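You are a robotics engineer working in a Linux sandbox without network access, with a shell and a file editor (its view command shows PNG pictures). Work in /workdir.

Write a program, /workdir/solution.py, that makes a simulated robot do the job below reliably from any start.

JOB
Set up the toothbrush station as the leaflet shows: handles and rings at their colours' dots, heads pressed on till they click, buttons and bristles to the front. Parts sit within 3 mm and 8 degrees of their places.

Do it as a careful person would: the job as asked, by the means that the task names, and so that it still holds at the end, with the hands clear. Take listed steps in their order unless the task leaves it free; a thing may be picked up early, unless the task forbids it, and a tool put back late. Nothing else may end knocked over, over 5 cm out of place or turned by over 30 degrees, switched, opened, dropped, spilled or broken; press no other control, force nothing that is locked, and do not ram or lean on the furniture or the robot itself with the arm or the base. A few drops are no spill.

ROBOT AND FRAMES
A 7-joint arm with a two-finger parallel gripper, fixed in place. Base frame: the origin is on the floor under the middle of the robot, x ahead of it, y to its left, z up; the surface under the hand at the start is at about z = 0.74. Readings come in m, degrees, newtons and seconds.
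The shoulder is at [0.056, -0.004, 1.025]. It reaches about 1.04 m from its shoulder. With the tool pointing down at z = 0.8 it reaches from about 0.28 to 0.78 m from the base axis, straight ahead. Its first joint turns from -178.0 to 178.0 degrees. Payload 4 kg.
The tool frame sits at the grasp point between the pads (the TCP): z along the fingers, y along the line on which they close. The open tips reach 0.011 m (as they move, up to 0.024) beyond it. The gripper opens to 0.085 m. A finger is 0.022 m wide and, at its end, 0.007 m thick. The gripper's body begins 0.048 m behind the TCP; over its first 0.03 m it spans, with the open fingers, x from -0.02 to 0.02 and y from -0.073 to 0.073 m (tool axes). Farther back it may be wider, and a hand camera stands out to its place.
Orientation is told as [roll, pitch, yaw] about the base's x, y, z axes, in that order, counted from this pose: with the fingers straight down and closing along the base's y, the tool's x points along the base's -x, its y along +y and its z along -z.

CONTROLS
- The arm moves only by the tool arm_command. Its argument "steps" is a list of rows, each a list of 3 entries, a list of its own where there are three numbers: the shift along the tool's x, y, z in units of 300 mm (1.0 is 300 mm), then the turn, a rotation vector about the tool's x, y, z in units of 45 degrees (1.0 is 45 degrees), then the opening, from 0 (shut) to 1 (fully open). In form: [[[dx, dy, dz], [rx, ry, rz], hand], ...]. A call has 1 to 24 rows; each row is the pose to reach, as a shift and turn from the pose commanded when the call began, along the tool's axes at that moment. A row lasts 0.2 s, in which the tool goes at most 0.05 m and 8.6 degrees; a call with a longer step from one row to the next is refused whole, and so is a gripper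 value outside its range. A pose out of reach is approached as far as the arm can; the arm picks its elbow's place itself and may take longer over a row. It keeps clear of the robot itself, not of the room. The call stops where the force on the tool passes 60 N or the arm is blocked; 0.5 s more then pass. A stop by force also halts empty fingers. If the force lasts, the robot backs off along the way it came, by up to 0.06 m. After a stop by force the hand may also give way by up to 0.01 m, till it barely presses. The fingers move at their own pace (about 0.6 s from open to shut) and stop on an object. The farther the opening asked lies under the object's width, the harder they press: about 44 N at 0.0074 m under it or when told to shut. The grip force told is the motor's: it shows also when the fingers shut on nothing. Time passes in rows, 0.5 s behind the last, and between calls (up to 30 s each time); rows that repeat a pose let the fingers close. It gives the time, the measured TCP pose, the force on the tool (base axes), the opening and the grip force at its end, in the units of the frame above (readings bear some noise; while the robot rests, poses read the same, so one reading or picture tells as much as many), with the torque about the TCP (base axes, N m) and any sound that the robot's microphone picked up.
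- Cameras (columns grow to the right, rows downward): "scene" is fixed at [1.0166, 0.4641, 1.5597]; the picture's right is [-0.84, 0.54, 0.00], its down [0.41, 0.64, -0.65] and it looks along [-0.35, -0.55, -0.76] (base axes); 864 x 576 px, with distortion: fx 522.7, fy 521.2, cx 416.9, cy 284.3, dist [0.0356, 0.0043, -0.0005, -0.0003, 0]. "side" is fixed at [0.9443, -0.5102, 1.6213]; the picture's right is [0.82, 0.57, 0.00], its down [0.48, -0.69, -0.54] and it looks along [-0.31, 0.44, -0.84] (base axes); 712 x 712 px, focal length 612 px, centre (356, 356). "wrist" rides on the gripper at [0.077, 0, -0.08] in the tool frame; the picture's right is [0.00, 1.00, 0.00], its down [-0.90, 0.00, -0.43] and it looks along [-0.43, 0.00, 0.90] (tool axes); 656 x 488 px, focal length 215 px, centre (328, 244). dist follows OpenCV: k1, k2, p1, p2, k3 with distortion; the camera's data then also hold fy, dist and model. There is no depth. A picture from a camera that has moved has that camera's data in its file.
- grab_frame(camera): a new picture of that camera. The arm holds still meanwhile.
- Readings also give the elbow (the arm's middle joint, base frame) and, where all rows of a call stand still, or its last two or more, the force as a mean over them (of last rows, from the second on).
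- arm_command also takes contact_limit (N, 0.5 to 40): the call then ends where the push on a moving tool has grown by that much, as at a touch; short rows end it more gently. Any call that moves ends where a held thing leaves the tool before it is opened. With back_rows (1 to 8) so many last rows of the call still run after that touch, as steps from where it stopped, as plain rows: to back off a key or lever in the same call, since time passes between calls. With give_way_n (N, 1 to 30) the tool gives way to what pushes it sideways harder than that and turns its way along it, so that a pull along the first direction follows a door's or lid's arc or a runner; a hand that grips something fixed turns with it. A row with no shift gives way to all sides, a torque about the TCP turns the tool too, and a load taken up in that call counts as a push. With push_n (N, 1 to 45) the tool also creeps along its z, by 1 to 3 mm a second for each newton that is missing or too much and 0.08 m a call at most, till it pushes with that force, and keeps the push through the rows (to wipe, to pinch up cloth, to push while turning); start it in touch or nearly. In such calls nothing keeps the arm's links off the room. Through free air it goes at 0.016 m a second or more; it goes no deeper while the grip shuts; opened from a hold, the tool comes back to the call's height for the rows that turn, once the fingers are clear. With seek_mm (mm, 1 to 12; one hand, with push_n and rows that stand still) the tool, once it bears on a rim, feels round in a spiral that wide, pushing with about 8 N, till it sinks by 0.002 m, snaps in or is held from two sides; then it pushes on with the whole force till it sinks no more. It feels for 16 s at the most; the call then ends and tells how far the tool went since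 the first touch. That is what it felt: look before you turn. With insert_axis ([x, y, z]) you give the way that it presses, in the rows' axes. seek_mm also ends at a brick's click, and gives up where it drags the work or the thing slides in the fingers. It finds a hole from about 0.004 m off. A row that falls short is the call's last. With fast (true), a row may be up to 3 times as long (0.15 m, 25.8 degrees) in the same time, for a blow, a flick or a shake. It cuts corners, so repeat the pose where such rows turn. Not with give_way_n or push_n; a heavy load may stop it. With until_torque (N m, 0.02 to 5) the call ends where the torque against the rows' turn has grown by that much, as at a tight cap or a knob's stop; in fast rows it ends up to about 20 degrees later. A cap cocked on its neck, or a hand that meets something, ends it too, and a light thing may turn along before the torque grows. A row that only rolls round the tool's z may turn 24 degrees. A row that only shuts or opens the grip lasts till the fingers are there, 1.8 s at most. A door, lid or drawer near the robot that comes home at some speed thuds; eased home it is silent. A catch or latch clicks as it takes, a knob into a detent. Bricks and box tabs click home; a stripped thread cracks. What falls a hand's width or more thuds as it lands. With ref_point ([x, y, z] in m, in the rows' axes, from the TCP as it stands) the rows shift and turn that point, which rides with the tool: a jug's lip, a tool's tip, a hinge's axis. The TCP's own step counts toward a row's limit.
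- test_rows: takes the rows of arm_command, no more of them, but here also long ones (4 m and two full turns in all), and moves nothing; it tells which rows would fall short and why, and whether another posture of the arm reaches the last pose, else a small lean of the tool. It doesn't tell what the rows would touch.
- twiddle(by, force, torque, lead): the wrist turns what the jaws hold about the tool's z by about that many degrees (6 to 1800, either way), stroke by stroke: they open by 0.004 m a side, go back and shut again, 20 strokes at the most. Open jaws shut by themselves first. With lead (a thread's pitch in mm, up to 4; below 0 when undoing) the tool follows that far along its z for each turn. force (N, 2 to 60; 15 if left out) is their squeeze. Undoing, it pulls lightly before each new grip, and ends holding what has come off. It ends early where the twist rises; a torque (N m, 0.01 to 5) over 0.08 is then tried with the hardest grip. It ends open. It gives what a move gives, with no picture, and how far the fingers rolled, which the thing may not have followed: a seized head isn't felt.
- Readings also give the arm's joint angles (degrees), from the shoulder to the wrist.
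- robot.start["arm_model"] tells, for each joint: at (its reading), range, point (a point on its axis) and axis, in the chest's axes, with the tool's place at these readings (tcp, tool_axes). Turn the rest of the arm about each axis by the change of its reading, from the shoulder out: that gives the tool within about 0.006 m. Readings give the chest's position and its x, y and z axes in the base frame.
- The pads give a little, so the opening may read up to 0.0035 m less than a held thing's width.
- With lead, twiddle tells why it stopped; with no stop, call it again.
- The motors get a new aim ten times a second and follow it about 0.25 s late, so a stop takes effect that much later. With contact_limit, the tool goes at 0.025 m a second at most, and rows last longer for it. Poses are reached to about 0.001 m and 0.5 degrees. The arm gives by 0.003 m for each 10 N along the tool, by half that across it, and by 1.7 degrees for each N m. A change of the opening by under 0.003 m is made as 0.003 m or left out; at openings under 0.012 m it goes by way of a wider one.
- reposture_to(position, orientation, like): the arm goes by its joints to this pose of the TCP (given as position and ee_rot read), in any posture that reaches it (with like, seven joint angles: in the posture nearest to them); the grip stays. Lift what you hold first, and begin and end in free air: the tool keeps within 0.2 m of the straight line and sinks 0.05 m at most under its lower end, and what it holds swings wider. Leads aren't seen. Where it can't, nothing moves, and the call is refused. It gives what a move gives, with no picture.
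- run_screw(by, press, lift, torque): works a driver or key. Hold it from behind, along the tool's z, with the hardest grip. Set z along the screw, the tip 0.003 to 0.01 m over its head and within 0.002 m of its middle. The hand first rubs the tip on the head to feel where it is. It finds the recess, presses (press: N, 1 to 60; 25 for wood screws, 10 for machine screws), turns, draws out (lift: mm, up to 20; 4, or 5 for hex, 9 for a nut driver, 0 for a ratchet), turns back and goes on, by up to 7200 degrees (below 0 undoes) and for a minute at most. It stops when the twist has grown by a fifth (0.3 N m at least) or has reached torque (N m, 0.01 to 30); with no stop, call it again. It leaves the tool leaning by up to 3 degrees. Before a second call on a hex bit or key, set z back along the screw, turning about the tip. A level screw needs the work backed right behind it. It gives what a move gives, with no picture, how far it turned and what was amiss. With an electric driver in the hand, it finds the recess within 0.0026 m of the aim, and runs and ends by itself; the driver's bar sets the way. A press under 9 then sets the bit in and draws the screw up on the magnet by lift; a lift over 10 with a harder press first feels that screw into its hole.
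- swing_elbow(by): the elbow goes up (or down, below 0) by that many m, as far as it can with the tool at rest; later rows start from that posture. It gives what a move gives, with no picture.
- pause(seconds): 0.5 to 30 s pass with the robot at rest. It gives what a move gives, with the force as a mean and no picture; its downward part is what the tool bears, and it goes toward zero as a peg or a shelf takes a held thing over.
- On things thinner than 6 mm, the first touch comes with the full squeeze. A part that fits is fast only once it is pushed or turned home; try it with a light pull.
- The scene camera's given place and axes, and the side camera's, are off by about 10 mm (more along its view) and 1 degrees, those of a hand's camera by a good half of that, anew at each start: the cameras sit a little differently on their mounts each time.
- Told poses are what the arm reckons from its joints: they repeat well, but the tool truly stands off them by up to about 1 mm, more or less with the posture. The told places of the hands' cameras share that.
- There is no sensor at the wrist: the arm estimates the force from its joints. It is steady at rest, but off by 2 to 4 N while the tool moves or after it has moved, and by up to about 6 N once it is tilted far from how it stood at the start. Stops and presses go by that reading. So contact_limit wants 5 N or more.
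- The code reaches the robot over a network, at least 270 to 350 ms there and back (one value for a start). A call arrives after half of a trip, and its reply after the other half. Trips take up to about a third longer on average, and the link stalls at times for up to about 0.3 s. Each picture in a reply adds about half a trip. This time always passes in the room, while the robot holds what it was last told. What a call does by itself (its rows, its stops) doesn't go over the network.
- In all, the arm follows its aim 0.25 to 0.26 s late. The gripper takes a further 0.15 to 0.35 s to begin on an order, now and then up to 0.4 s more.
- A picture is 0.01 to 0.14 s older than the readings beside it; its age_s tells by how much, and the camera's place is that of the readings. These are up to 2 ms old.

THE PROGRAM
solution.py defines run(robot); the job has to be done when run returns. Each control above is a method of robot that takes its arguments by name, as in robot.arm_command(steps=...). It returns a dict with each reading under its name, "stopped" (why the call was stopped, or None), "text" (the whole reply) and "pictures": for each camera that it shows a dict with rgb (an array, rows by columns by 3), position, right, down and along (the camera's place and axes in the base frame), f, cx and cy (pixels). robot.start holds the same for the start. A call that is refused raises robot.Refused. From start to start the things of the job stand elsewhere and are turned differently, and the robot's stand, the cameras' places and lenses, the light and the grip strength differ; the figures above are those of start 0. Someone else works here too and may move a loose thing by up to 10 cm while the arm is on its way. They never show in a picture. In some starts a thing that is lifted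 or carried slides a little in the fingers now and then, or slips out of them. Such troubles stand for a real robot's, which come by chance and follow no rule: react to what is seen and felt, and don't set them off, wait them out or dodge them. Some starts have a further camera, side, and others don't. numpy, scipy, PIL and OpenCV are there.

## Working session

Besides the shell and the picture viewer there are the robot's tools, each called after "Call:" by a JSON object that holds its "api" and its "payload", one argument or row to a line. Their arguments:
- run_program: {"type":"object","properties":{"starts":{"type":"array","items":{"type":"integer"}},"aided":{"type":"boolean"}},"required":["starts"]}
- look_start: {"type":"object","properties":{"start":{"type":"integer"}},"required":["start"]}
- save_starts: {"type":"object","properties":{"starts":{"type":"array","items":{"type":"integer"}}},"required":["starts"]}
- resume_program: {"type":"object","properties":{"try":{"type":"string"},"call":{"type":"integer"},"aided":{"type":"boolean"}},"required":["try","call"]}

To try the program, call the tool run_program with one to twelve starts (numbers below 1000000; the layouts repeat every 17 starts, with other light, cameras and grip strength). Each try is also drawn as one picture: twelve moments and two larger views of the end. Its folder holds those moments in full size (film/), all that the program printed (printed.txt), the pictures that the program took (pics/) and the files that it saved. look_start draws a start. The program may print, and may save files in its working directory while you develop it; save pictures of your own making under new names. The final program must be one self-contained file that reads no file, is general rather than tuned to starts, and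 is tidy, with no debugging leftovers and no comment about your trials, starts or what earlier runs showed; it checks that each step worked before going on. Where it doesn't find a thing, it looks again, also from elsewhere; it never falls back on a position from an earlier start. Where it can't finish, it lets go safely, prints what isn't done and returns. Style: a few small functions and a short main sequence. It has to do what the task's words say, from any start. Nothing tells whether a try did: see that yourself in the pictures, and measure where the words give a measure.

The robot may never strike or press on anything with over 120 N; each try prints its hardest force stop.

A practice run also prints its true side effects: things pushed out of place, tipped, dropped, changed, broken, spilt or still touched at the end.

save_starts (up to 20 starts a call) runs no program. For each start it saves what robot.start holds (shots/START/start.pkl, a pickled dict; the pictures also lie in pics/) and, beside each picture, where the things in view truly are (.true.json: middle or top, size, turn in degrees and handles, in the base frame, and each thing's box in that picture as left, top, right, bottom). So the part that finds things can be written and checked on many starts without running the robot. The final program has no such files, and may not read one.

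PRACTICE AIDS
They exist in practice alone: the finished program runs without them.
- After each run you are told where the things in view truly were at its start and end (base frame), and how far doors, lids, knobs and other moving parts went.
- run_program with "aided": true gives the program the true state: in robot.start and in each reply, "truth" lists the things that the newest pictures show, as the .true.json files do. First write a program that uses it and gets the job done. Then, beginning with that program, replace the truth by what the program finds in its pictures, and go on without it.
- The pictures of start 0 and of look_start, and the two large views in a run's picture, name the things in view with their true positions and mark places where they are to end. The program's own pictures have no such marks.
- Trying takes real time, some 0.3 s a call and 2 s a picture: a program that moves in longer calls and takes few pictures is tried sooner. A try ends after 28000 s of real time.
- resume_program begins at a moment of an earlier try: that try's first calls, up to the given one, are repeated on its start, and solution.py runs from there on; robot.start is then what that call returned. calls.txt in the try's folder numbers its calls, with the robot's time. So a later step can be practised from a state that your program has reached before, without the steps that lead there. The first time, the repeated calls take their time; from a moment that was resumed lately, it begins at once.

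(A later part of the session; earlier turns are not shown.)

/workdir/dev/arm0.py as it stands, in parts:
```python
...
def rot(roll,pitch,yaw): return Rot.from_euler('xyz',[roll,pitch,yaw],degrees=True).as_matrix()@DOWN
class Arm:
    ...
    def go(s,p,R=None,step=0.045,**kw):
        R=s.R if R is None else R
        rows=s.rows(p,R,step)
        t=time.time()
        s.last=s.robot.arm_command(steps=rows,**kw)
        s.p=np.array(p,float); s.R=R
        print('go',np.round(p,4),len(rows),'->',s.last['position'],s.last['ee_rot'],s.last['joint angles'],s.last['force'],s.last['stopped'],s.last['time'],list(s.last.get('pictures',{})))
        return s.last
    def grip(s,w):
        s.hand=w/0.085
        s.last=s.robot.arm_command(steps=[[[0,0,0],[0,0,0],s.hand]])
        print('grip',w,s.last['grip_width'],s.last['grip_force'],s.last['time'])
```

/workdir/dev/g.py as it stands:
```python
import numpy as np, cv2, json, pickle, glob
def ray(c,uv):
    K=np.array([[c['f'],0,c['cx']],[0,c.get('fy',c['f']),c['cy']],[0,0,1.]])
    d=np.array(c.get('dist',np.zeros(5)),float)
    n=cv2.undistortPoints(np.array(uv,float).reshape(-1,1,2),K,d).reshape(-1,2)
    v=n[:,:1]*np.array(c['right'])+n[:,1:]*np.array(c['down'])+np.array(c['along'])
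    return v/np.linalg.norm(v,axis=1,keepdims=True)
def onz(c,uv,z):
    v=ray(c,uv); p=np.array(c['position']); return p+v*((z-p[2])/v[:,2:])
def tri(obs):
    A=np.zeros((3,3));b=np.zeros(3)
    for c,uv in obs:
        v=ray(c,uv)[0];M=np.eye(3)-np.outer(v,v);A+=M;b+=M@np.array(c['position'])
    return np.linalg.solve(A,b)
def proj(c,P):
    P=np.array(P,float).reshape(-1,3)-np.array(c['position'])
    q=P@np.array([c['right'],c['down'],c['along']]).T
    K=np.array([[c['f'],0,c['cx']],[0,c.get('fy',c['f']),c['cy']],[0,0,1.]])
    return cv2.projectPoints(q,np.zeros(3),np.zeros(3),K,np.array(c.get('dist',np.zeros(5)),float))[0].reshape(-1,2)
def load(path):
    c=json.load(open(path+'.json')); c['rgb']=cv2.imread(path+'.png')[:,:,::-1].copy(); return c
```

View /workdir/v/a.png

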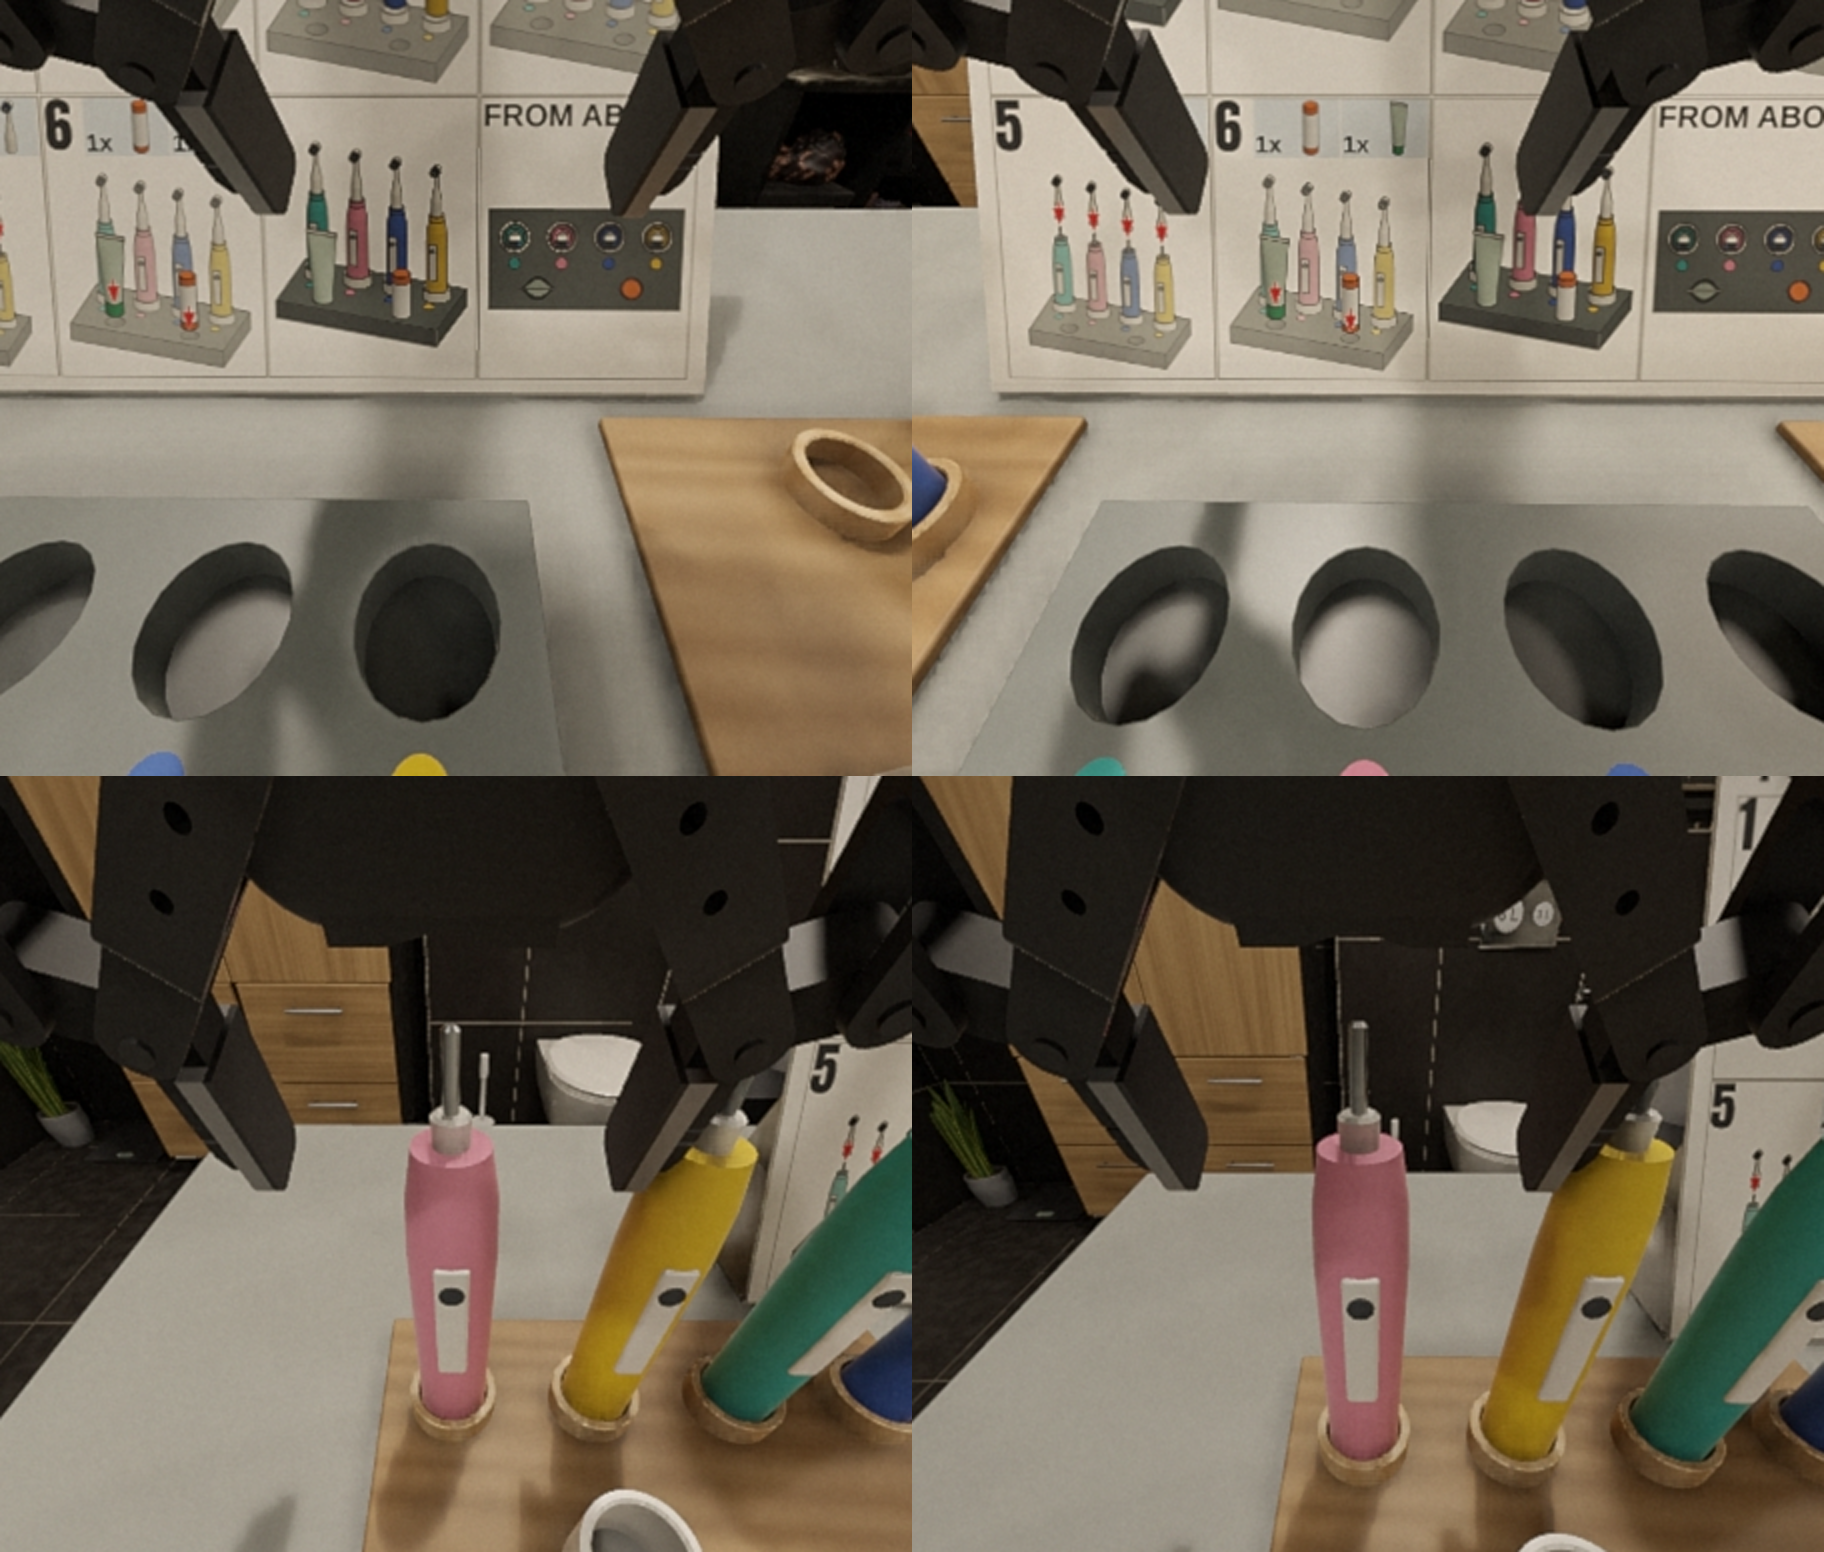

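```bash
cd /workdir; python3 -c "
import cv2,pickle,numpy as np
log=pickle.load(open('runs/003_start1/log.pkl','rb'))
def c(i,x0,y0,w=200,h=200,s=3,flip=True):
    im=log[i][2]['rgb'][:,:,::-1][y0:y0+h,x0:x0+w]
    if flip: im=im[::-1,::-1]
    return cv2.resize(im,(600,600),interpolation=cv2.INTER_CUBIC)
r1=np.hstack([c(27,228,170),c(28,228,170),c(30,228,130)])
r2=np.hstack([c(i,380,0,330,330,flip=False) for i in (34,36,38)])
cv2.imwrite('v/a.png',np.vstack([r1,r2]))
"
```

```text
(no output)
```

View /workdir/v/a.png

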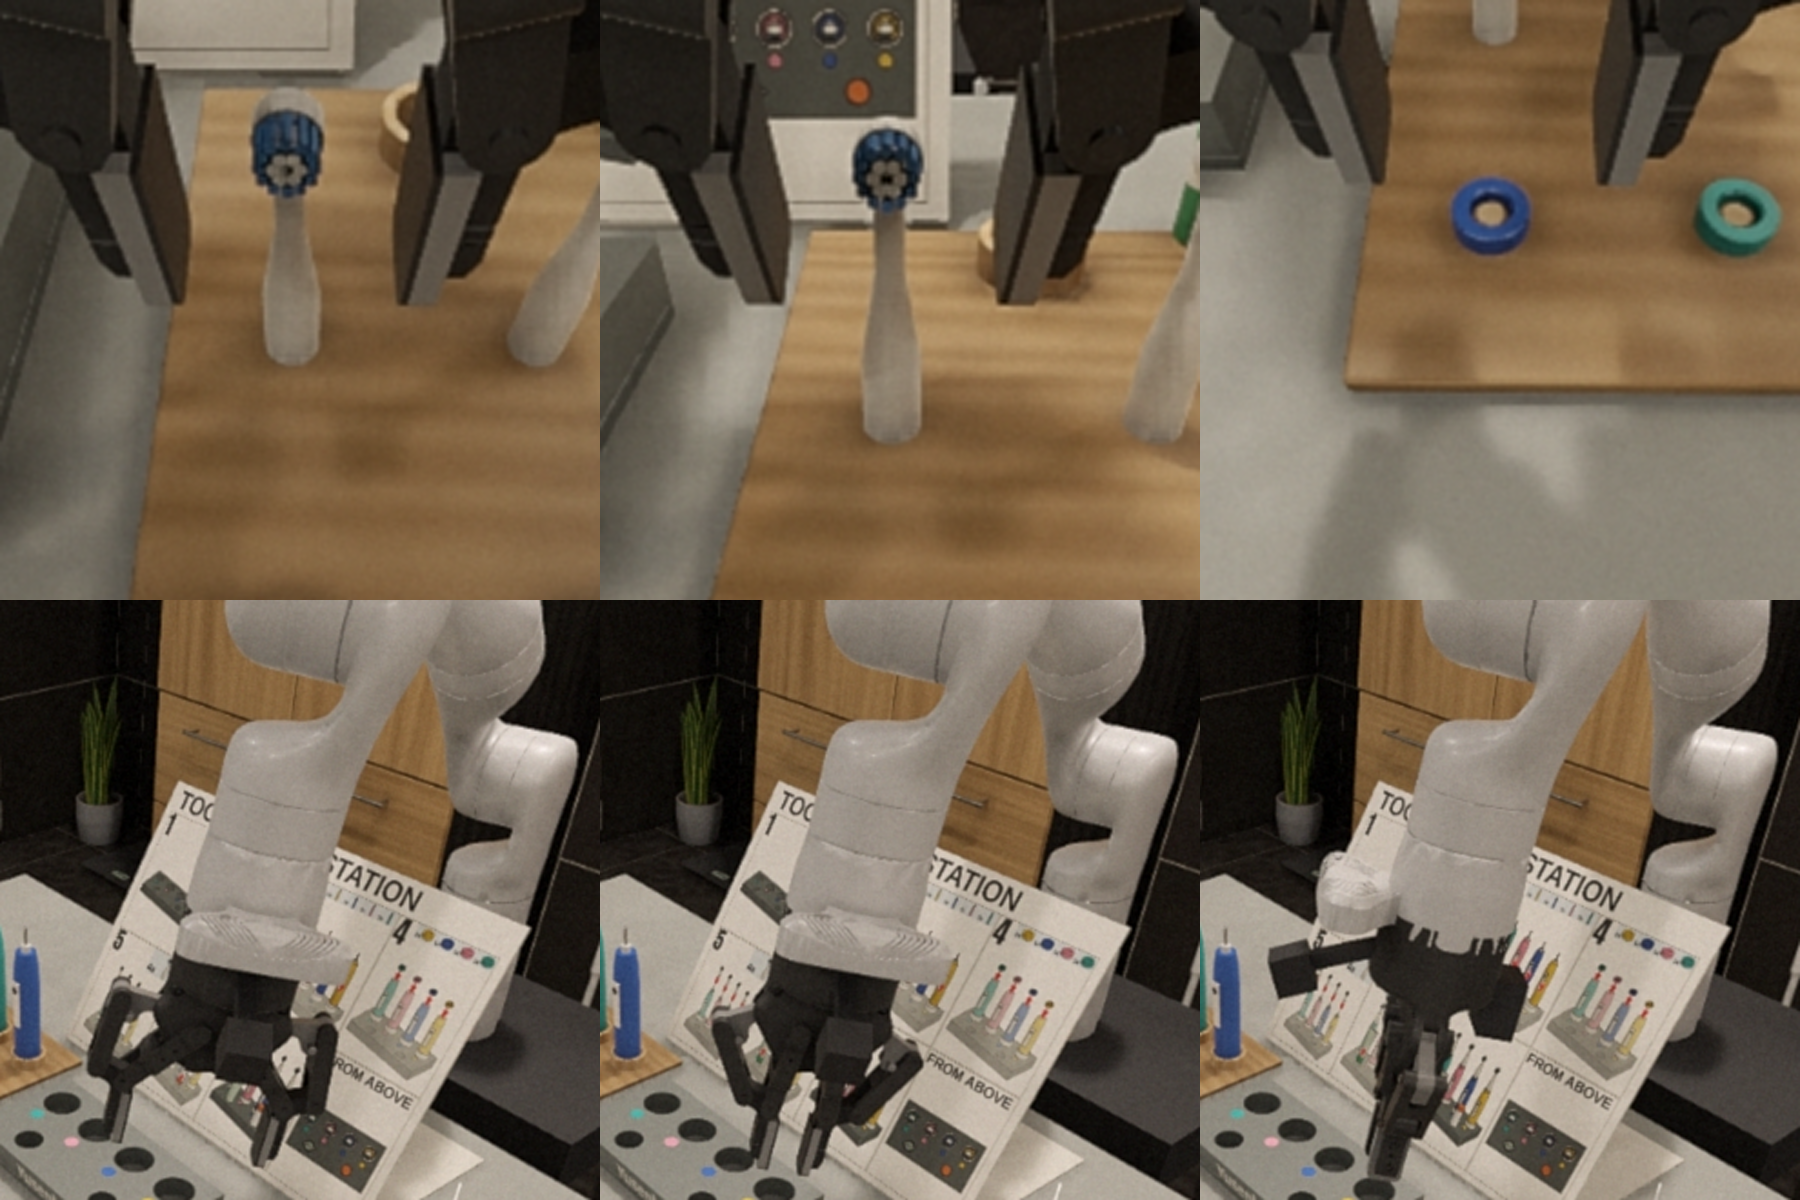

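```bash
cd /workdir/dev; python3 -c "
from g import *
from arm0 import *
log=pickle.load(open('../runs/003_start1/log.pkl','rb'))
for i,l in enumerate(log):
    if l[1]!='wrist': continue
    R=rot(*l[4]);c=l[2]
    C=np.array([c['right'],c['down'],c['along']]).T
    print(i,l[0],(R.T@(c['position']-l[3])*1000).round(1),(R.T@C[:,2]).round(4),(R.T@C[:,0]).round(4),c['age_s'])
for s in range(17):
    st=pickle.load(open(f'../shots/{s}/start.pkl','rb'));c=st['pictures']['wrist'];R=rot(*st['ee_rot'])
    print(s,(R.T@(c['position']-st['position'])*1000).round(1),(R.T@c['along']).round(4),(R.T@c['right']).round(4),st['arm_model']['tcp'],st['position'])
"
```

```text
0 base [ 76.6   1.  -79.4] [-0.4318  0.0031  0.9019] [ 0.004   1.     -0.0015] 0.049
1 base [ 75.9   0.9 -78.9] [-0.4322  0.002   0.9018] [ 0.0018  1.     -0.0013] 0.026
2 base [ 75.7   0.9 -79.4] [-0.4305  0.0023  0.9027] [ 0.0021  1.     -0.0015] 0.056
3 base [ 76.4   0.8 -79.8] [-4.309e-01  7.000e-04  9.025e-01] [2.2e-03 1.0e+00 2.0e-04] 0.042
4 base [ 76.5   1.3 -79. ] [-0.4335  0.0031  0.9011] [ 5.e-04  1.e+00 -3.e-03] 0.043
5 base [ 77.2   0.7 -79.5] [-0.4303  0.0037  0.9026] [ 0.005   1.     -0.0017] 0.028
6 base [ 77.2   0.3 -79.9] [-0.4293  0.0027  0.9031] [ 4.2e-03  1.0e+00 -8.0e-04] 0.044
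7 base [ 77.1   1.2 -79.5] [-0.4289  0.0021  0.9034] [ 2.9e-03  1.0e+00 -9.0e-04] 0.054
8 base [ 76.1   0.9 -79.3] [-4.316e-01  4.000e-04  9.021e-01] [ 6.e-04  1.e+00 -3.e-04] 0.053
9 base [ 75.9   0.1 -79.8] [-0.432  -0.0011  0.9019] [-3.0e-04  1.0e+00  1.1e-03] 0.041
10 base [ 75.5  -0.6 -79.8] [-0.4308 -0.0019  0.9025] [-2.3e-03  1.0e+00  9.0e-04] 0.031
11 base [ 75.6  -0.7 -80.6] [-0.4311 -0.0011  0.9024] [-5.e-04  1.e+00  8.e-04] 0.027
12 base [ 76.5   1.8 -80.5] [-4.311e-01 -6.000e-04  9.023e-01] [-1.e-03  1.e+00  3.e-04] 0.053
13 leaf [ 76.7   1.1 -79.2] [-0.4312  0.002   0.9022] [ 0.0012  1.     -0.0015] 0.039
14 leaf [ 76.7   0.8 -79.1] [-0.4322  0.0015  0.9019] [ 5.0e-04  1.0e+00 -1.4e-03] 0.031
15 leaf [ 76.6   1.1 -79.7] [-0.4302  0.0019  0.9026] [ 9.0e-04  1.0e+00 -1.7e-03] 0.027
16 handle [ 76.3   0.5 -79.4] [-4.310e-01  6.000e-04  9.024e-01] [ 1.e-03  1.e+00 -2.e-04] 0.054
17 handle [ 75.9   1.1 -79.8] [-4.307e-01  8.000e-04  9.026e-01] [ 1.1e-03  1.0e+00 -4.0e-04] 0.023
18 handle [ 76.8   0.8 -78.7] [-0.4319  0.0021  0.902 ] [ 0.0014  1.     -0.0017] 0.039
19 handle [ 76.5   0.8 -79.3] [-4.311e-01  8.000e-04  9.023e-01] [ 1.e-04  1.e+00 -9.e-04] 0.029
20 handle [ 77.6   0.8 -80.3] [-4.297e-01  6.000e-04  9.030e-01] [ 7.0000e-04  1.0001e+00 -4.0000e-04] 0.045
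21 handle [ 78.1   0.3 -80.1] [-0.4304  0.0025  0.9027] [ 0.0017  1.     -0.002 ] 0.027
22 handle [ 77.1   0.4 -81.6] [-0.4277  0.0011  0.9039] [ 2.0000e-03  1.0001e+00 -3.0000e-04] 0.026
23 cup [ 76.3   0.7 -79.9] [-0.4304  0.0011  0.9026] [ 2.1e-03  1.0e+00 -3.0e-04] 0.03
24 cup [ 76.3   0.9 -79.9] [-4.311e-01  9.000e-04  9.023e-01] [2.2e-03 1.0e+00 1.0e-04] 0.035
25 head [ 75.9   1.  -79.9] [-4.314e-01  9.000e-04  9.022e-01] [ 9.e-04  1.e+00 -6.e-04] 0.026
26 head [ 75.8   1.2 -79.5] [-0.4309  0.0011  0.9023] [ 7.e-04  1.e+00 -9.e-04] 0.037
27 head [ 76.1   0.8 -79.3] [-0.431   0.0025  0.9024] [ 0.0021  1.     -0.0018] 0.046
28 head [ 76.6   1.5 -79.2] [-0.4324  0.0019  0.9016] [ 8.0e-04  1.0e+00 -1.7e-03] 0.046
29 ring [ 76.3   0.8 -79.7] [-0.4306  0.0013  0.9025] [ 2.e-03  1.e+00 -5.e-04] 0.029
30 ring [ 76.7   1.2 -78.6] [-0.4325  0.0024  0.9016] [ 0.0017  1.     -0.0019] 0.025
33 hand [ 76.3   1.2 -79.8] [-4.305e-01  8.000e-04  9.026e-01] [ 1.1e-03  1.0e+00 -5.0e-04] 0.045
37 hand [ 75.8   0.1 -79.8] [-4.308e-01  8.000e-04  9.025e-01] [ 1.3e-03  1.0e+00 -3.0e-04] 0.023
0 [ 76.1   1.2 -79.4] [-4.294e-01  4.000e-04  9.031e-01] [9.e-04 1.e+00 0.e+00] [0.352, -0.2959, -0.0001] [0.3519, -0.2959, 1.0248]
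1 [ 77.5  -0.8 -79.7] [-4.299e-01 -4.000e-04  9.029e-01] [0.0018 1.     0.0014] [0.5269, -0.1312, 0.0015] [0.5269, -0.1313, 1.0263]
2 [ 77.5   1.  -79.8] [-4.319e-01 -5.000e-04  9.019e-01] [1.e-04 1.e+00 6.e-04] [0.3369, 0.278, 0.0404] [0.3369, 0.278, 1.0652]
3 [ 77.2  -1.2 -79.5] [-4.307e-01  2.000e-04  9.024e-01] [-1.1e-03  1.0e+00 -8.0e-04] [0.3253, 0.3245, 0.0381] [0.3254, 0.3245, 1.063]
4 [ 76.9   0.9 -79.7] [-4.299e-01  3.000e-04  9.029e-01] [-7.e-04  1.e+00 -6.e-04] [0.4269, -0.0976, 0.0579] [0.4269, -0.0975, 1.0828]
5 [ 78.2   0.1 -79.8] [-0.4311 -0.0013  0.9023] [-4.0e-04  1.0e+00  1.2e-03] [0.4209, 0.0208, 0.0654] [0.421, 0.0207, 1.0902]
6 [ 78.3   0.8 -79.9] [-0.431   0.0014  0.9024] [ 1.0e-04  1.0e+00 -1.5e-03] [0.3938, 0.2373, 0.062] [0.3939, 0.2375, 1.0868]
7 [ 77.6   0.6 -79.7] [-4.288e-01 -6.000e-04  9.034e-01] [-1.1e-03  1.0e+00  1.0e-04] [0.4799, 0.2571, -0.0208] [0.4797, 0.2573, 1.0039]
8 [ 77.6  -0.7 -80.1] [-4.316e-01  8.000e-04  9.021e-01] [ 1.e-04  1.e+00 -8.e-04] [0.4498, 0.2963, 0.0125] [0.4498, 0.2963, 1.0371]
9 [ 78.2   0.2 -79.7] [-4.286e-01  5.000e-04  9.034e-01] [ 1.e-03  1.e+00 -1.e-04] [0.4854, 0.098, 0.0483] [0.4853, 0.098, 1.0733]
10 [ 77.9  -0.5 -79.5] [-4.297e-01  5.000e-04  9.029e-01] [ 8.e-04  1.e+00 -2.e-04] [0.5378, -0.111, -0.0053] [0.5375, -0.1108, 1.0197]
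11 [ 78.3   0.6 -79.6] [-0.4297 -0.0024  0.9029] [-0.0017  1.      0.0019] [0.3369, 0.2627, -0.0067] [0.3369, 0.2628, 1.0181]
12 [ 76.5   1.  -79.8] [-4.300e-01 -7.000e-04  9.029e-01] [-2.e-04  1.e+00  7.e-04] [0.2051, -0.4115, 0.0447] [0.2052, -0.4114, 1.0694]
13 [ 75.9  -0.7 -79.8] [-4.298e-01 -8.000e-04  9.029e-01] [-0.0016  1.      0.    ] [0.3035, -0.3454, -0.03] [0.3035, -0.3453, 0.9949]
14 [ 76.9   1.4 -79.8] [-0.4298 -0.0018  0.9029] [-5.0e-04  1.0e+00  1.8e-03] [0.5317, -0.1117, -0.0025] [0.5316, -0.1119, 1.0222]
15 [ 78.2   0.5 -79.4] [-4.290e-01  3.000e-04  9.034e-01] [-5.e-04  1.e+00 -6.e-04] [0.4635, -0.284, -0.002] [0.4634, -0.2839, 1.0229]
16 [ 78.4  -0.5 -79.7] [-4.302e-01  2.000e-04  9.027e-01] [1.9e-03 1.0e+00 7.0e-04] [0.5355, -0.0122, -0.0131] [0.5355, -0.0122, 1.0118]
```

```bash
cd /workdir/dev; cat > fit0.py <<'EOF'
import numpy as np, cv2, pickle
from scipy.spatial.transform import Rotation as Rot
from scipy.optimize import least_squares
from scipy.ndimage import map_coordinates, gaussian_filter1d
from g import *
def cam(c,m):
    R=np.array([c['right'],c['down'],c['along']]).T
    U,_,V=np.linalg.svd(R);R=U@V
    return np.array(c['position'])+R@m[:3], R@Rot.from_rotvec(m[3:6]).as_matrix()
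def pr(c,m,P):
    p,R=cam(c,m); q=(P-p)@R
    f=c['f']*(1+(m[6] if len(m)>6 else 0))
    return q[...,:2]/q[...,2:]*f+[c['cx'],c['cy']]
def samp(im,uv):
    return cv2.remap(im,uv[...,0].astype('f4'),uv[...,1].astype('f4'),cv2.INTER_CUBIC,borderMode=cv2.BORDER_REPLICATE)
def edges(im,uv,n,reach):
    t=np.arange(-reach-1,reach+1.01,0.25)
    pr_=samp(im,uv[:,None]+n[:,None]*t[None,:,None])
    g=gaussian_filter1d(pr_,2.5,axis=1,order=1,mode='nearest')
    g=np.linalg.norm(g,axis=2)[:,3:-3]; t=t[3:-3]
    k=np.clip(g.argmax(1),1,len(t)-2); i=np.arange(len(k))
    a,b,c=g[i,k-1],g[i,k],g[i,k+1]
    d=t[k]+0.25*np.clip(0.5*(a-c)/(a-2*b+c-1e-9),-1,1)
    return d,b*((b>=a)&(b>=c))
A=np.linspace(0,2*np.pi,32,endpoint=False); U=np.c_[np.cos(A),np.sin(A),0*A]
if __name__=='__main__':
    log=pickle.load(open('../runs/003_start1/log.pkl','rb'))
    V=[l[2] for l in log[:16]]
    c=V[2]; cv2.imwrite('../v/a.png',c['rgb'][:,:,::-1])
    lab=cv2.cvtColor(c['rgb'],cv2.COLOR_RGB2LAB).astype(float)-128
    n,lb,st,ce=cv2.connectedComponentsWithStats((np.hypot(lab[...,1],lab[...,2])>18).astype('u1'))
    for s,e in zip(st,ce):
        if 60<s[4]<400: print(s,onz(c,e,0.764).round(4))
    n,lb,st,ce=cv2.connectedComponentsWithStats((lab[...,0]<-70).astype('u1'))
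    for s,e in zip(st,ce):
        if 200<s[4]<3000: print('hole',s,onz(c,e,0.764).round(4))
EOF
python3 fit0.py
```

```text
[236 222  18  17 231] [[0.5758 0.0523 0.764 ]]
[302 224  15  14 165] [[ 0.5755 -0.0042  0.764 ]]
[429 225  16  14 161] [[ 0.5749 -0.117   0.764 ]]
[ 59 236  13  12  83] [[0.5644 0.2152 0.764 ]]
[ 44 239  13  11  81] [[0.561  0.2308 0.764 ]]
[351 355  10  38 234] [[ 0.3786 -0.057   0.764 ]]
[253 366  14  42 318] [[0.3508 0.0705 0.764 ]]
[290 375   9  27 108] [[0.3516 0.0244 0.764 ]]
[568 428  15  23  74] [[ 0.2203 -0.4183  0.764 ]]
hole [258 181  32  31 715] [[0.6056 0.0236 0.764 ]]
hole [395 183  32  31 455] [[ 0.602  -0.0921  0.764 ]]
hole [ 230  243   40   35 1034] [[0.5448 0.0529 0.764 ]]
hole [ 290  243   40   36 1091] [[ 0.5451 -0.0038  0.764 ]]
hole [410 247  39  32 571] [[ 0.5397 -0.1209  0.764 ]]
hole [350 252  39  26 445] [[ 0.5369 -0.0633  0.764 ]]
hole [269 343  63  42 629] [[0.4064 0.0021 0.764 ]]
```

```bash
cd /workdir/dev; cat > fit1.py <<'EOF'
from fit0 import *
import sys
log=pickle.load(open('../runs/003_start1/log.pkl','rb'))
V=[l[2] for l in log[:16]]
ims=[cv2.GaussianBlur(c['rgb'].astype('f4'),(0,0),0.5) for c in V]
C=np.array([[0.5448,y,0.0195] for y in (0.0525,-0.004,-0.0605,-0.117)]+[[0.5755,y,0.007] for y in (0.0525,-0.004,-0.0605,-0.117)]+[[0.6056,0.0236,0.0135],[0.605,-0.089,0.015]])
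def pts(x):
    Cc=x[8:].reshape(-1,3)
    ctr=np.c_[Cc[:,:2],np.full(10,x[7])]
    return (ctr[:,None]+Cc[:,2,None,None]*U).reshape(-1,3),(ctr[:,None]+(Cc[:,2,None,None]+1e-4)*U).reshape(-1,3), (ctr[:,None]+(Cc[:,2,None,None])*(U+1e-3*U[:,[1,0,2]]*[-1,1,0])).reshape(-1,3)
x=np.r_[np.zeros(7),0.764,C.ravel()]
for reach in (7,5,3,2,1.5,1.5):
    obs=[]
    P,P2,P3=pts(x)
    for c,im in zip(V,ims):
        uv=pr(c,x[:7],P); t=pr(c,x[:7],P3)-uv; n=np.c_[t[:,1],-t[:,0]]; n/=np.linalg.norm(n,axis=1,keepdims=True)
        d,g=edges(im,uv,n,reach)
        ok=(g>1.2)&(uv[:,0]>10)&(uv[:,0]<646)&(uv[:,1]>10)&(uv[:,1]<285)
        obs.append((ok,(uv+n*d[:,None])[ok],n[ok]))
    def res(x,sep=False):
        P=pts(x)[0]
        r=[((pr(c,x[:7],P[ok])-e)*n).sum(1) for c,(ok,e,n) in zip(V,obs)]
        return r if sep else np.concatenate(r+[[x[6]*(1e4 if reach>2 or len(sys.argv)<2 else 0)]])
    s=least_squares(res,x,loss='cauchy',f_scale=reach/5,x_scale=1e-3,max_nfev=30); x=s.x
    print(reach,np.median(abs(s.fun)).round(3),(x[:3]*1000).round(2),np.degrees(x[3:6]).round(3),x[6].round(4),x[7].round(5))
print((x[8:].reshape(-1,3)*1000).round(2))
for r,(ok,e,n) in zip(res(x,True),obs):
    w=abs(r)<1
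    print(len(r),np.median(abs(r)).round(2),np.linalg.lstsq(n[w],r[w],rcond=None)[0].round(2))
np.save('m1.npy',x)
EOF
python3 fit1.py f; python3 fit1.py | sed -n 6p
```

```text
7 0.159 [-2.44  4.59 -1.44] [ 0.298  0.388 -0.31 ] -0.0 0.76785
5 0.134 [-2.44  4.55 -1.35] [ 0.291  0.38  -0.299] -0.0 0.7679
3 0.126 [-2.46  4.52 -1.39] [ 0.282  0.385 -0.298] -0.0 0.76791
2 0.122 [-2.46  4.44 -0.95] [ 0.26   0.384 -0.296] -0.0038 0.76774
1.5 0.122 [-2.46  4.43 -0.96] [ 0.259  0.386 -0.294] -0.0037 0.76773
1.5 0.122 [-2.47  4.43 -0.96] [ 0.259  0.386 -0.294] -0.0037 0.76773
[[ 542.03   53.     18.98]
 [ 542.2    -3.06   19.04]
 [ 542.43  -59.02   19.14]
 [ 542.54 -115.02   19.09]
 [ 572.91   53.23    6.95]
 [ 573.05   -2.94    6.69]
 [ 573.12  -59.12    6.91]
 [ 573.24 -115.42    6.74]
 [ 603.14   25.14   12.97]
 [ 603.47  -86.9    14.1 ]]
320 0.11 [-0.09  0.09]
320 0.1 [-0.02  0.12]
319 0.14 [-0.15  0.04]
192 0.08 [ 0.06 -0.1 ]
320 0.16 [-0.19 -0.15]
320 0.11 [-0.02  0.07]
320 0.15 [-0.01 -0.26]
237 0.14 [ 0.17 -0.03]
320 0.1 [0.04 0.06]
320 0.1 [ 0.03 -0.02]
320 0.14 [0.14 0.08]
200 0.11 [0.08 0.07]
320 0.12 [ 0.11 -0.1 ]
256 0.13 [0.1  0.02]
123 0.22 [0.02 0.14]
128 0.19 [-0.16 -0.04]
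1.5 0.123 [-2.48  4.52 -1.41] [ 0.279  0.391 -0.295] -0.0 0.76793
```

```bash
cd /workdir/dev; cat > rect.py <<'EOF'
from fit0 import *
def rect(c,m,xy,z0,z1,w=0.022,s=7000,n=None):
    p,R=cam(c,m); d=np.r_[xy,0]-p; d[2]=0; d/=np.linalg.norm(d)
    if n is not None: d=np.array(n)
    r=np.array([d[1],-d[0],0])
    a,z=np.meshgrid(np.arange(-w,w,1/s),np.arange(z1,z0,-1/s))
    P=np.r_[xy,0]+a[...,None]*r+z[...,None]*np.array([0,0,1.])
    im=samp(c['rgb'],pr(c,m,P))[:,:,::-1].copy()
    im=(255*(im/255.)**0.75).astype('u1')
    for k in range(int(np.ceil(z0*200)),int(z1*200)+1):
        y=int((z1-k/200)*s); cv2.line(im,(0,y),(20,y),(0,255,255),1)
        if k%2==0: cv2.putText(im,'%d'%(k*5),(20,y+4),0,0.45,(0,255,255),1); 
    for k in range(-int(w*200),int(w*200)+1):
        x=int((k/200+w)*s)
        for y in range(0,im.shape[0],14): im[y,min(x,im.shape[1]-1)]=(255,255,0) if k else (0,0,255)
    return im
def side(ims):
    h=max(i.shape[0] for i in ims)
    return np.hstack([np.pad(i,((0,h-i.shape[0]),(0,4),(0,0))) for i in ims])
if __name__=='__main__':
    log=pickle.load(open('../runs/003_start1/log.pkl','rb')); m=np.load('m1.npy')[:6]
    ims=[rect(log[i][2],m,(0.51,-0.411),0.735,0.92) for i in (20,22)]+[rect(log[14][2],m,(0.535,0.286),0.735,0.92)]+[rect(log[i][2],m,(0.577,y),0.735,0.92) for i,y in ((28,0.159),(28,0.223),(3,0.159))]
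    cv2.imwrite('../v/a.png',side(ims))
EOF
python3 rect.py
```

```text
(no output)
```

View /workdir/v/a.png

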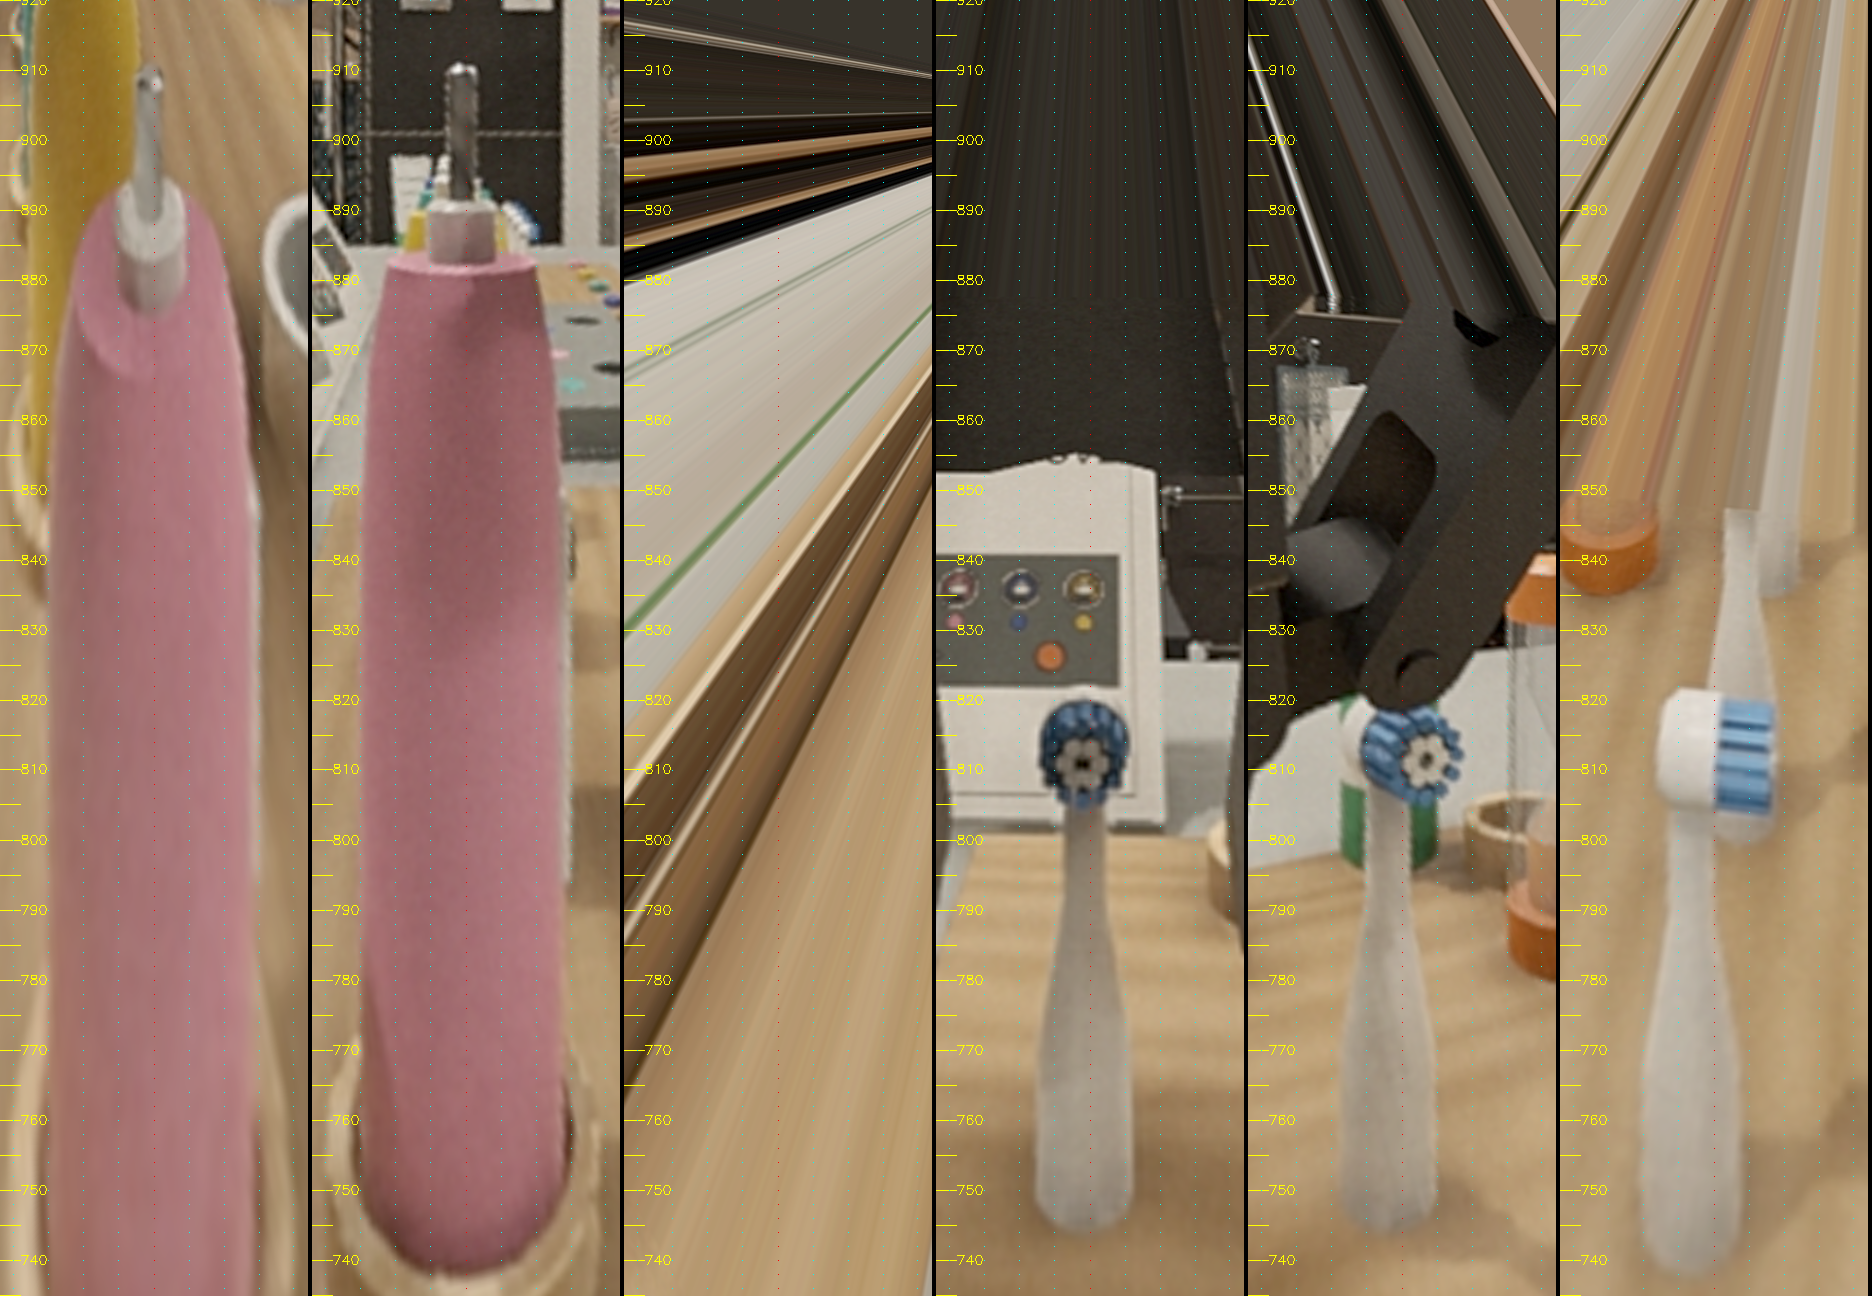

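```bash
cd /workdir
cat dev/arm0.py > solution.py; cat >> solution.py <<'EOF'
import pickle
def run(robot):
    a=Arm(robot); log=[]
    def shot(tag,cams=('wrist',)):
        r=robot.pause(seconds=0.5)
        for c in cams:
            p=robot.grab_frame(camera=c)['pictures'][c]
            log.append((tag,c,p,r['position'],r['ee_rot'],r['joint angles'],r['grip_width']))
    def settle():
        for k in range(3):
            r=robot.pause(seconds=0.5); print('   ',r['time'],r['position'],r['ee_rot'],r['force'])
    a.go([0.60,-0.05,1.06],rot(0,0,90)); settle()
    a.go([0.65,-0.0,1.0],rot(0,0,179)); settle()
    for d in ([0.0003,0,0],[0.0003,0,0],[-0.0003,0,0],[0,0.0005,0],[0,0,-0.01],[0,0,-0.01]):
        a.go(a.p+d); settle()
    for yaw,pitch,z in [(180,0,1.0),(180,0,0.88),(180,25,0.88),(180,-15,0.9),(90,0,0.95),(90,20,0.95),(180,0,0.96),(270,0,0.95),(270,20,0.95),(180,0,0.96)]:
        a.go([0.62,0.03,z],rot(0,pitch,yaw)); shot('base')
    for yaw in (180,135,90,225,270):
        a.go([0.72,-0.10,0.85],rot(0,0,yaw)); shot('hand',('scene','side'))
    a.grip(0.03); shot('hand',('scene','side','wrist'))
    a.go([0.72,-0.10,0.85],rot(0,0,225)); shot('hand',('scene','side'))
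    a.grip(0.0); shot('hand',('scene','side','wrist'))
    a.grip(0.085)
    a.go([0.65,0.0,1.0],rot(0,0,180))
    a.go([0.562,0.292,0.95]); shot('tube')
    a.go([0.562,0.292,0.90],rot(0,-20,180)); shot('tube')
    a.go([0.562,0.292,0.92],rot(0,0,120)); shot('tube')
    a.go([0.562,0.292,0.90],rot(0,-25,120)); shot('tube')
    a.go([0.562,0.292,0.92],rot(0,0,210)); shot('tube')
    a.go([0.562,0.292,0.90],rot(0,-15,210)); shot('tube')
    a.go([0.545,0.355,0.92],rot(0,0,270)); shot('timer')
    a.go([0.545,0.365,0.85],rot(0,-20,270)); shot('timer')
    a.go([0.545,0.355,1.0],rot(0,0,180))
    pickle.dump(log,open('log.pkl','wb'))
EOF
```

```text
(no output)
```

Call:
{"api": "run_program", "payload": {
  "starts": [14]
}}

```text
start 14: the program ran to its end; ended at 164 s after 123 calls; force stops 0; side effects: none; picture: runs/004_start14/film.png
truly, at the start (base frame, m): drip cup middle [0.622, -0.306, 0.766], turned -1.0 degrees; teal brush handle middle [0.56, -0.233, 0.829], turned 90.0 degrees; teal marker ring middle [0.705, 0.273, 0.752], turned 90.0 degrees; drip cup middle [0.731, -0.355, 0.766], turned 9.0 degrees; pink brush handle middle [0.56, -0.361, 0.829], turned 90.0 degrees; pink marker ring middle [0.721, 0.413, 0.752], turned 162.0 degrees; drip cup middle [0.622, -0.167, 0.766], turned 93.0 degrees; blue brush handle middle [0.56, -0.169, 0.829], turned 90.0 degrees; blue marker ring middle [0.705, 0.209, 0.752], turned 90.0 degrees; drip cup middle [0.727, -0.195, 0.766], turned -12.0 degrees; yellow brush handle middle [0.56, -0.297, 0.829], turned 90.0 degrees; yellow marker ring middle [0.705, 0.337, 0.752], turned 90.0 degrees; mint toothpaste tube middle [0.562, 0.292, 0.811], turned 120.0 degrees; sand timer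 middle [0.545, 0.355, 0.79], turned 90.0 degrees; brush head middle [0.627, 0.209, 0.784], turned 90.0 degrees; brush head middle [0.627, 0.273, 0.784], turned 90.0 degrees
truly, at the end (base frame, m): drip cup middle [0.622, -0.306, 0.766], turned -1.0 degrees; teal brush handle middle [0.56, -0.233, 0.829], turned 90.0 degrees; teal marker ring middle [0.705, 0.273, 0.752], turned 90.0 degrees; drip cup middle [0.731, -0.355, 0.766], turned 9.0 degrees; pink brush handle middle [0.56, -0.361, 0.829], turned 90.0 degrees; pink marker ring middle [0.721, 0.413, 0.752], turned 162.0 degrees; drip cup middle [0.622, -0.167, 0.766], turned 93.0 degrees; blue brush handle middle [0.56, -0.169, 0.829], turned 90.0 degrees; blue marker ring middle [0.705, 0.209, 0.752], turned 90.0 degrees; drip cup middle [0.727, -0.195, 0.766], turned -12.0 degrees; yellow brush handle middle [0.56, -0.297, 0.829], turned 90.0 degrees; yellow marker ring middle [0.705, 0.337, 0.752], turned 90.0 degrees; mint toothpaste tube middle [0.562, 0.292, 0.811], turned 120.0 degrees; sand timer middle [0.545, 0.355, 0.79], turned 90.0 degrees; brush head middle [0.627, 0.209, 0.784], turned 90.0 degrees; brush head middle [0.627, 0.273, 0.784], turned 90.0 degrees
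9.9] [1.3, 38.1, -3.1, 68.0, 1.9, 73.9, -4.4] [-1.1, -0.1, 0.8] None 84.4 []
go [ 0.72 -0.1   0.85] 5 -> [0.7202, -0.1006, 0.8502] [-0.3, -0.1, -179.9] [-9.6, 59.9, -2.1, 44.3, 1.6, 76.0, 8.2] [0.1, 0.6, 0.2] None 88.1 []
go [ 0.72 -0.1   0.85] 6 -> [0.7204, -0.0995, 0.8505] [0.1, 0.1, 135.0] [-6.4, 59.6, 6.8, 44.8, -5.9, 75.9, -33.8] [-1.4, 0.5, 1.5] None 92.6 []
go [ 0.72 -0.1   0.85] 6 -> [0.7199, -0.0997, 0.8494] [-0.1, 0.0, 90.1] [-3.6, 59.7, 15.3, 45.5, -13.6, 76.0, -75.1] [1.9, 0.1, -0.5] None 97.1 []
go [ 0.72 -0.1   0.85] 17 -> [0.7203, -0.0999, 0.8497] [0.0, -0.2, -134.6] [-11.9, 60.4, -10.2, 44.1, 9.2, 76.2, 50.0] [0.4, 0.1, 0.4] None 103.8 []
go [ 0.72 -0.1   0.85] 6 -> [0.7197, -0.1, 0.8499] [-0.1, 0.0, -90.1] [-14.6, 61.0, -18.4, 44.2, 16.5, 76.7, 91.5] [1.0, 0.5, 0.8] None 108.3 []
grip 0.03 0.0305 0.2 112.6
go [ 0.72 -0.1   0.85] 6 -> [0.7199, -0.1, 0.8499] [0.0, 0.0, -135.2] [-12.0, 60.1, -9.9, 44.6, 8.8, 75.8, 49.7] [1.0, 0.3, -0.4] None 117.7 []
grip 0.0 0.0 22.9 121.5
grip 0.085 0.0853 0.1 126.2
go [0.65 0.   1.  ] 6 -> [0.65, 0.0007, 0.9999] [0.0, 0.1, -180.0] [-0.6, 41.2, -1.3, 54.6, 0.9, 84.1, -0.4] [-0.1, 1.8, 0.5] None 128.3 []
go [0.562 0.292 0.95 ] 7 -> [0.5625, 0.2904, 0.9498] [0.0, -0.1, -180.0] [28.7, 41.3, -2.3, 63.9, 1.5, 74.9, -30.8] [-1.9, -0.6, 0.5] None 131.3 []
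go [0.562 0.292 0.9  ] 3 -> [0.5616, 0.2922, 0.8993] [-0.1, -19.8, -179.8] [24.2, 59.6, -5.0, 39.3, -4.7, 98.8, -27.2] [2.8, 0.3, 1.1] None 135.4 []
go [0.562 0.292 0.92 ] 8 -> [0.5615, 0.2928, 0.9201] [0.0, 0.0, 120.0] [36.0, 42.6, 11.7, 67.4, -8.4, 70.8, -84.6] [-0.4, 0.1, -0.4] None 139.7 []
go [0.562 0.292 0.9  ] 4 -> [0.5623, 0.2919, 0.9002] [0.1, -24.8, 120.2] [16.8, 47.4, -1.3, 66.8, -24.3, 73.1, -68.8] [2.9, -1.8, -1.3] None 143.3 []
go [0.562 0.292 0.92 ] 12 -> [0.5621, 0.2923, 0.92] [-0.1, 0.1, -149.9] [24.6, 43.2, -10.9, 66.8, 7.8, 70.6, -5.2] [3.0, 2.1, -0.9] None 148.5 []
go [0.562 0.292 0.9  ] 2 -> [0.5618, 0.2925, 0.9003] [-0.2, -14.8, -149.9] [26.8, 56.9, -9.8, 43.9, 7.2, 94.4, -3.5] [1.5, 1.8, 1.7] None 151.6 []
go [0.545 0.355 0.92 ] 8 -> [0.5453, 0.3549, 0.9194] [0.1, 0.1, -89.8] [25.8, 47.7, -23.2, 60.7, 17.6, 74.6, 43.5] [-0.1, -0.9, 0.3] None 155.9 []
go [0.545 0.365 0.85 ] 3 -> [0.5456, 0.3648, 0.8503] [-0.1, -19.8, -89.9] [39.5, 63.1, -14.5, 42.2, 26.0, 91.2, 39.2] [0.8, 0.8, 1.2] None 159.2 []
go [0.545 0.355 1.   ] 12 -> [0.5452, 0.3548, 1.0002] [-0.1, -0.2, 180.0] [34.1, 43.3, -4.5, 50.8, 2.8, 86.1, -37.6] [0.4, 0.2, 0.0] None 164.3 []
```

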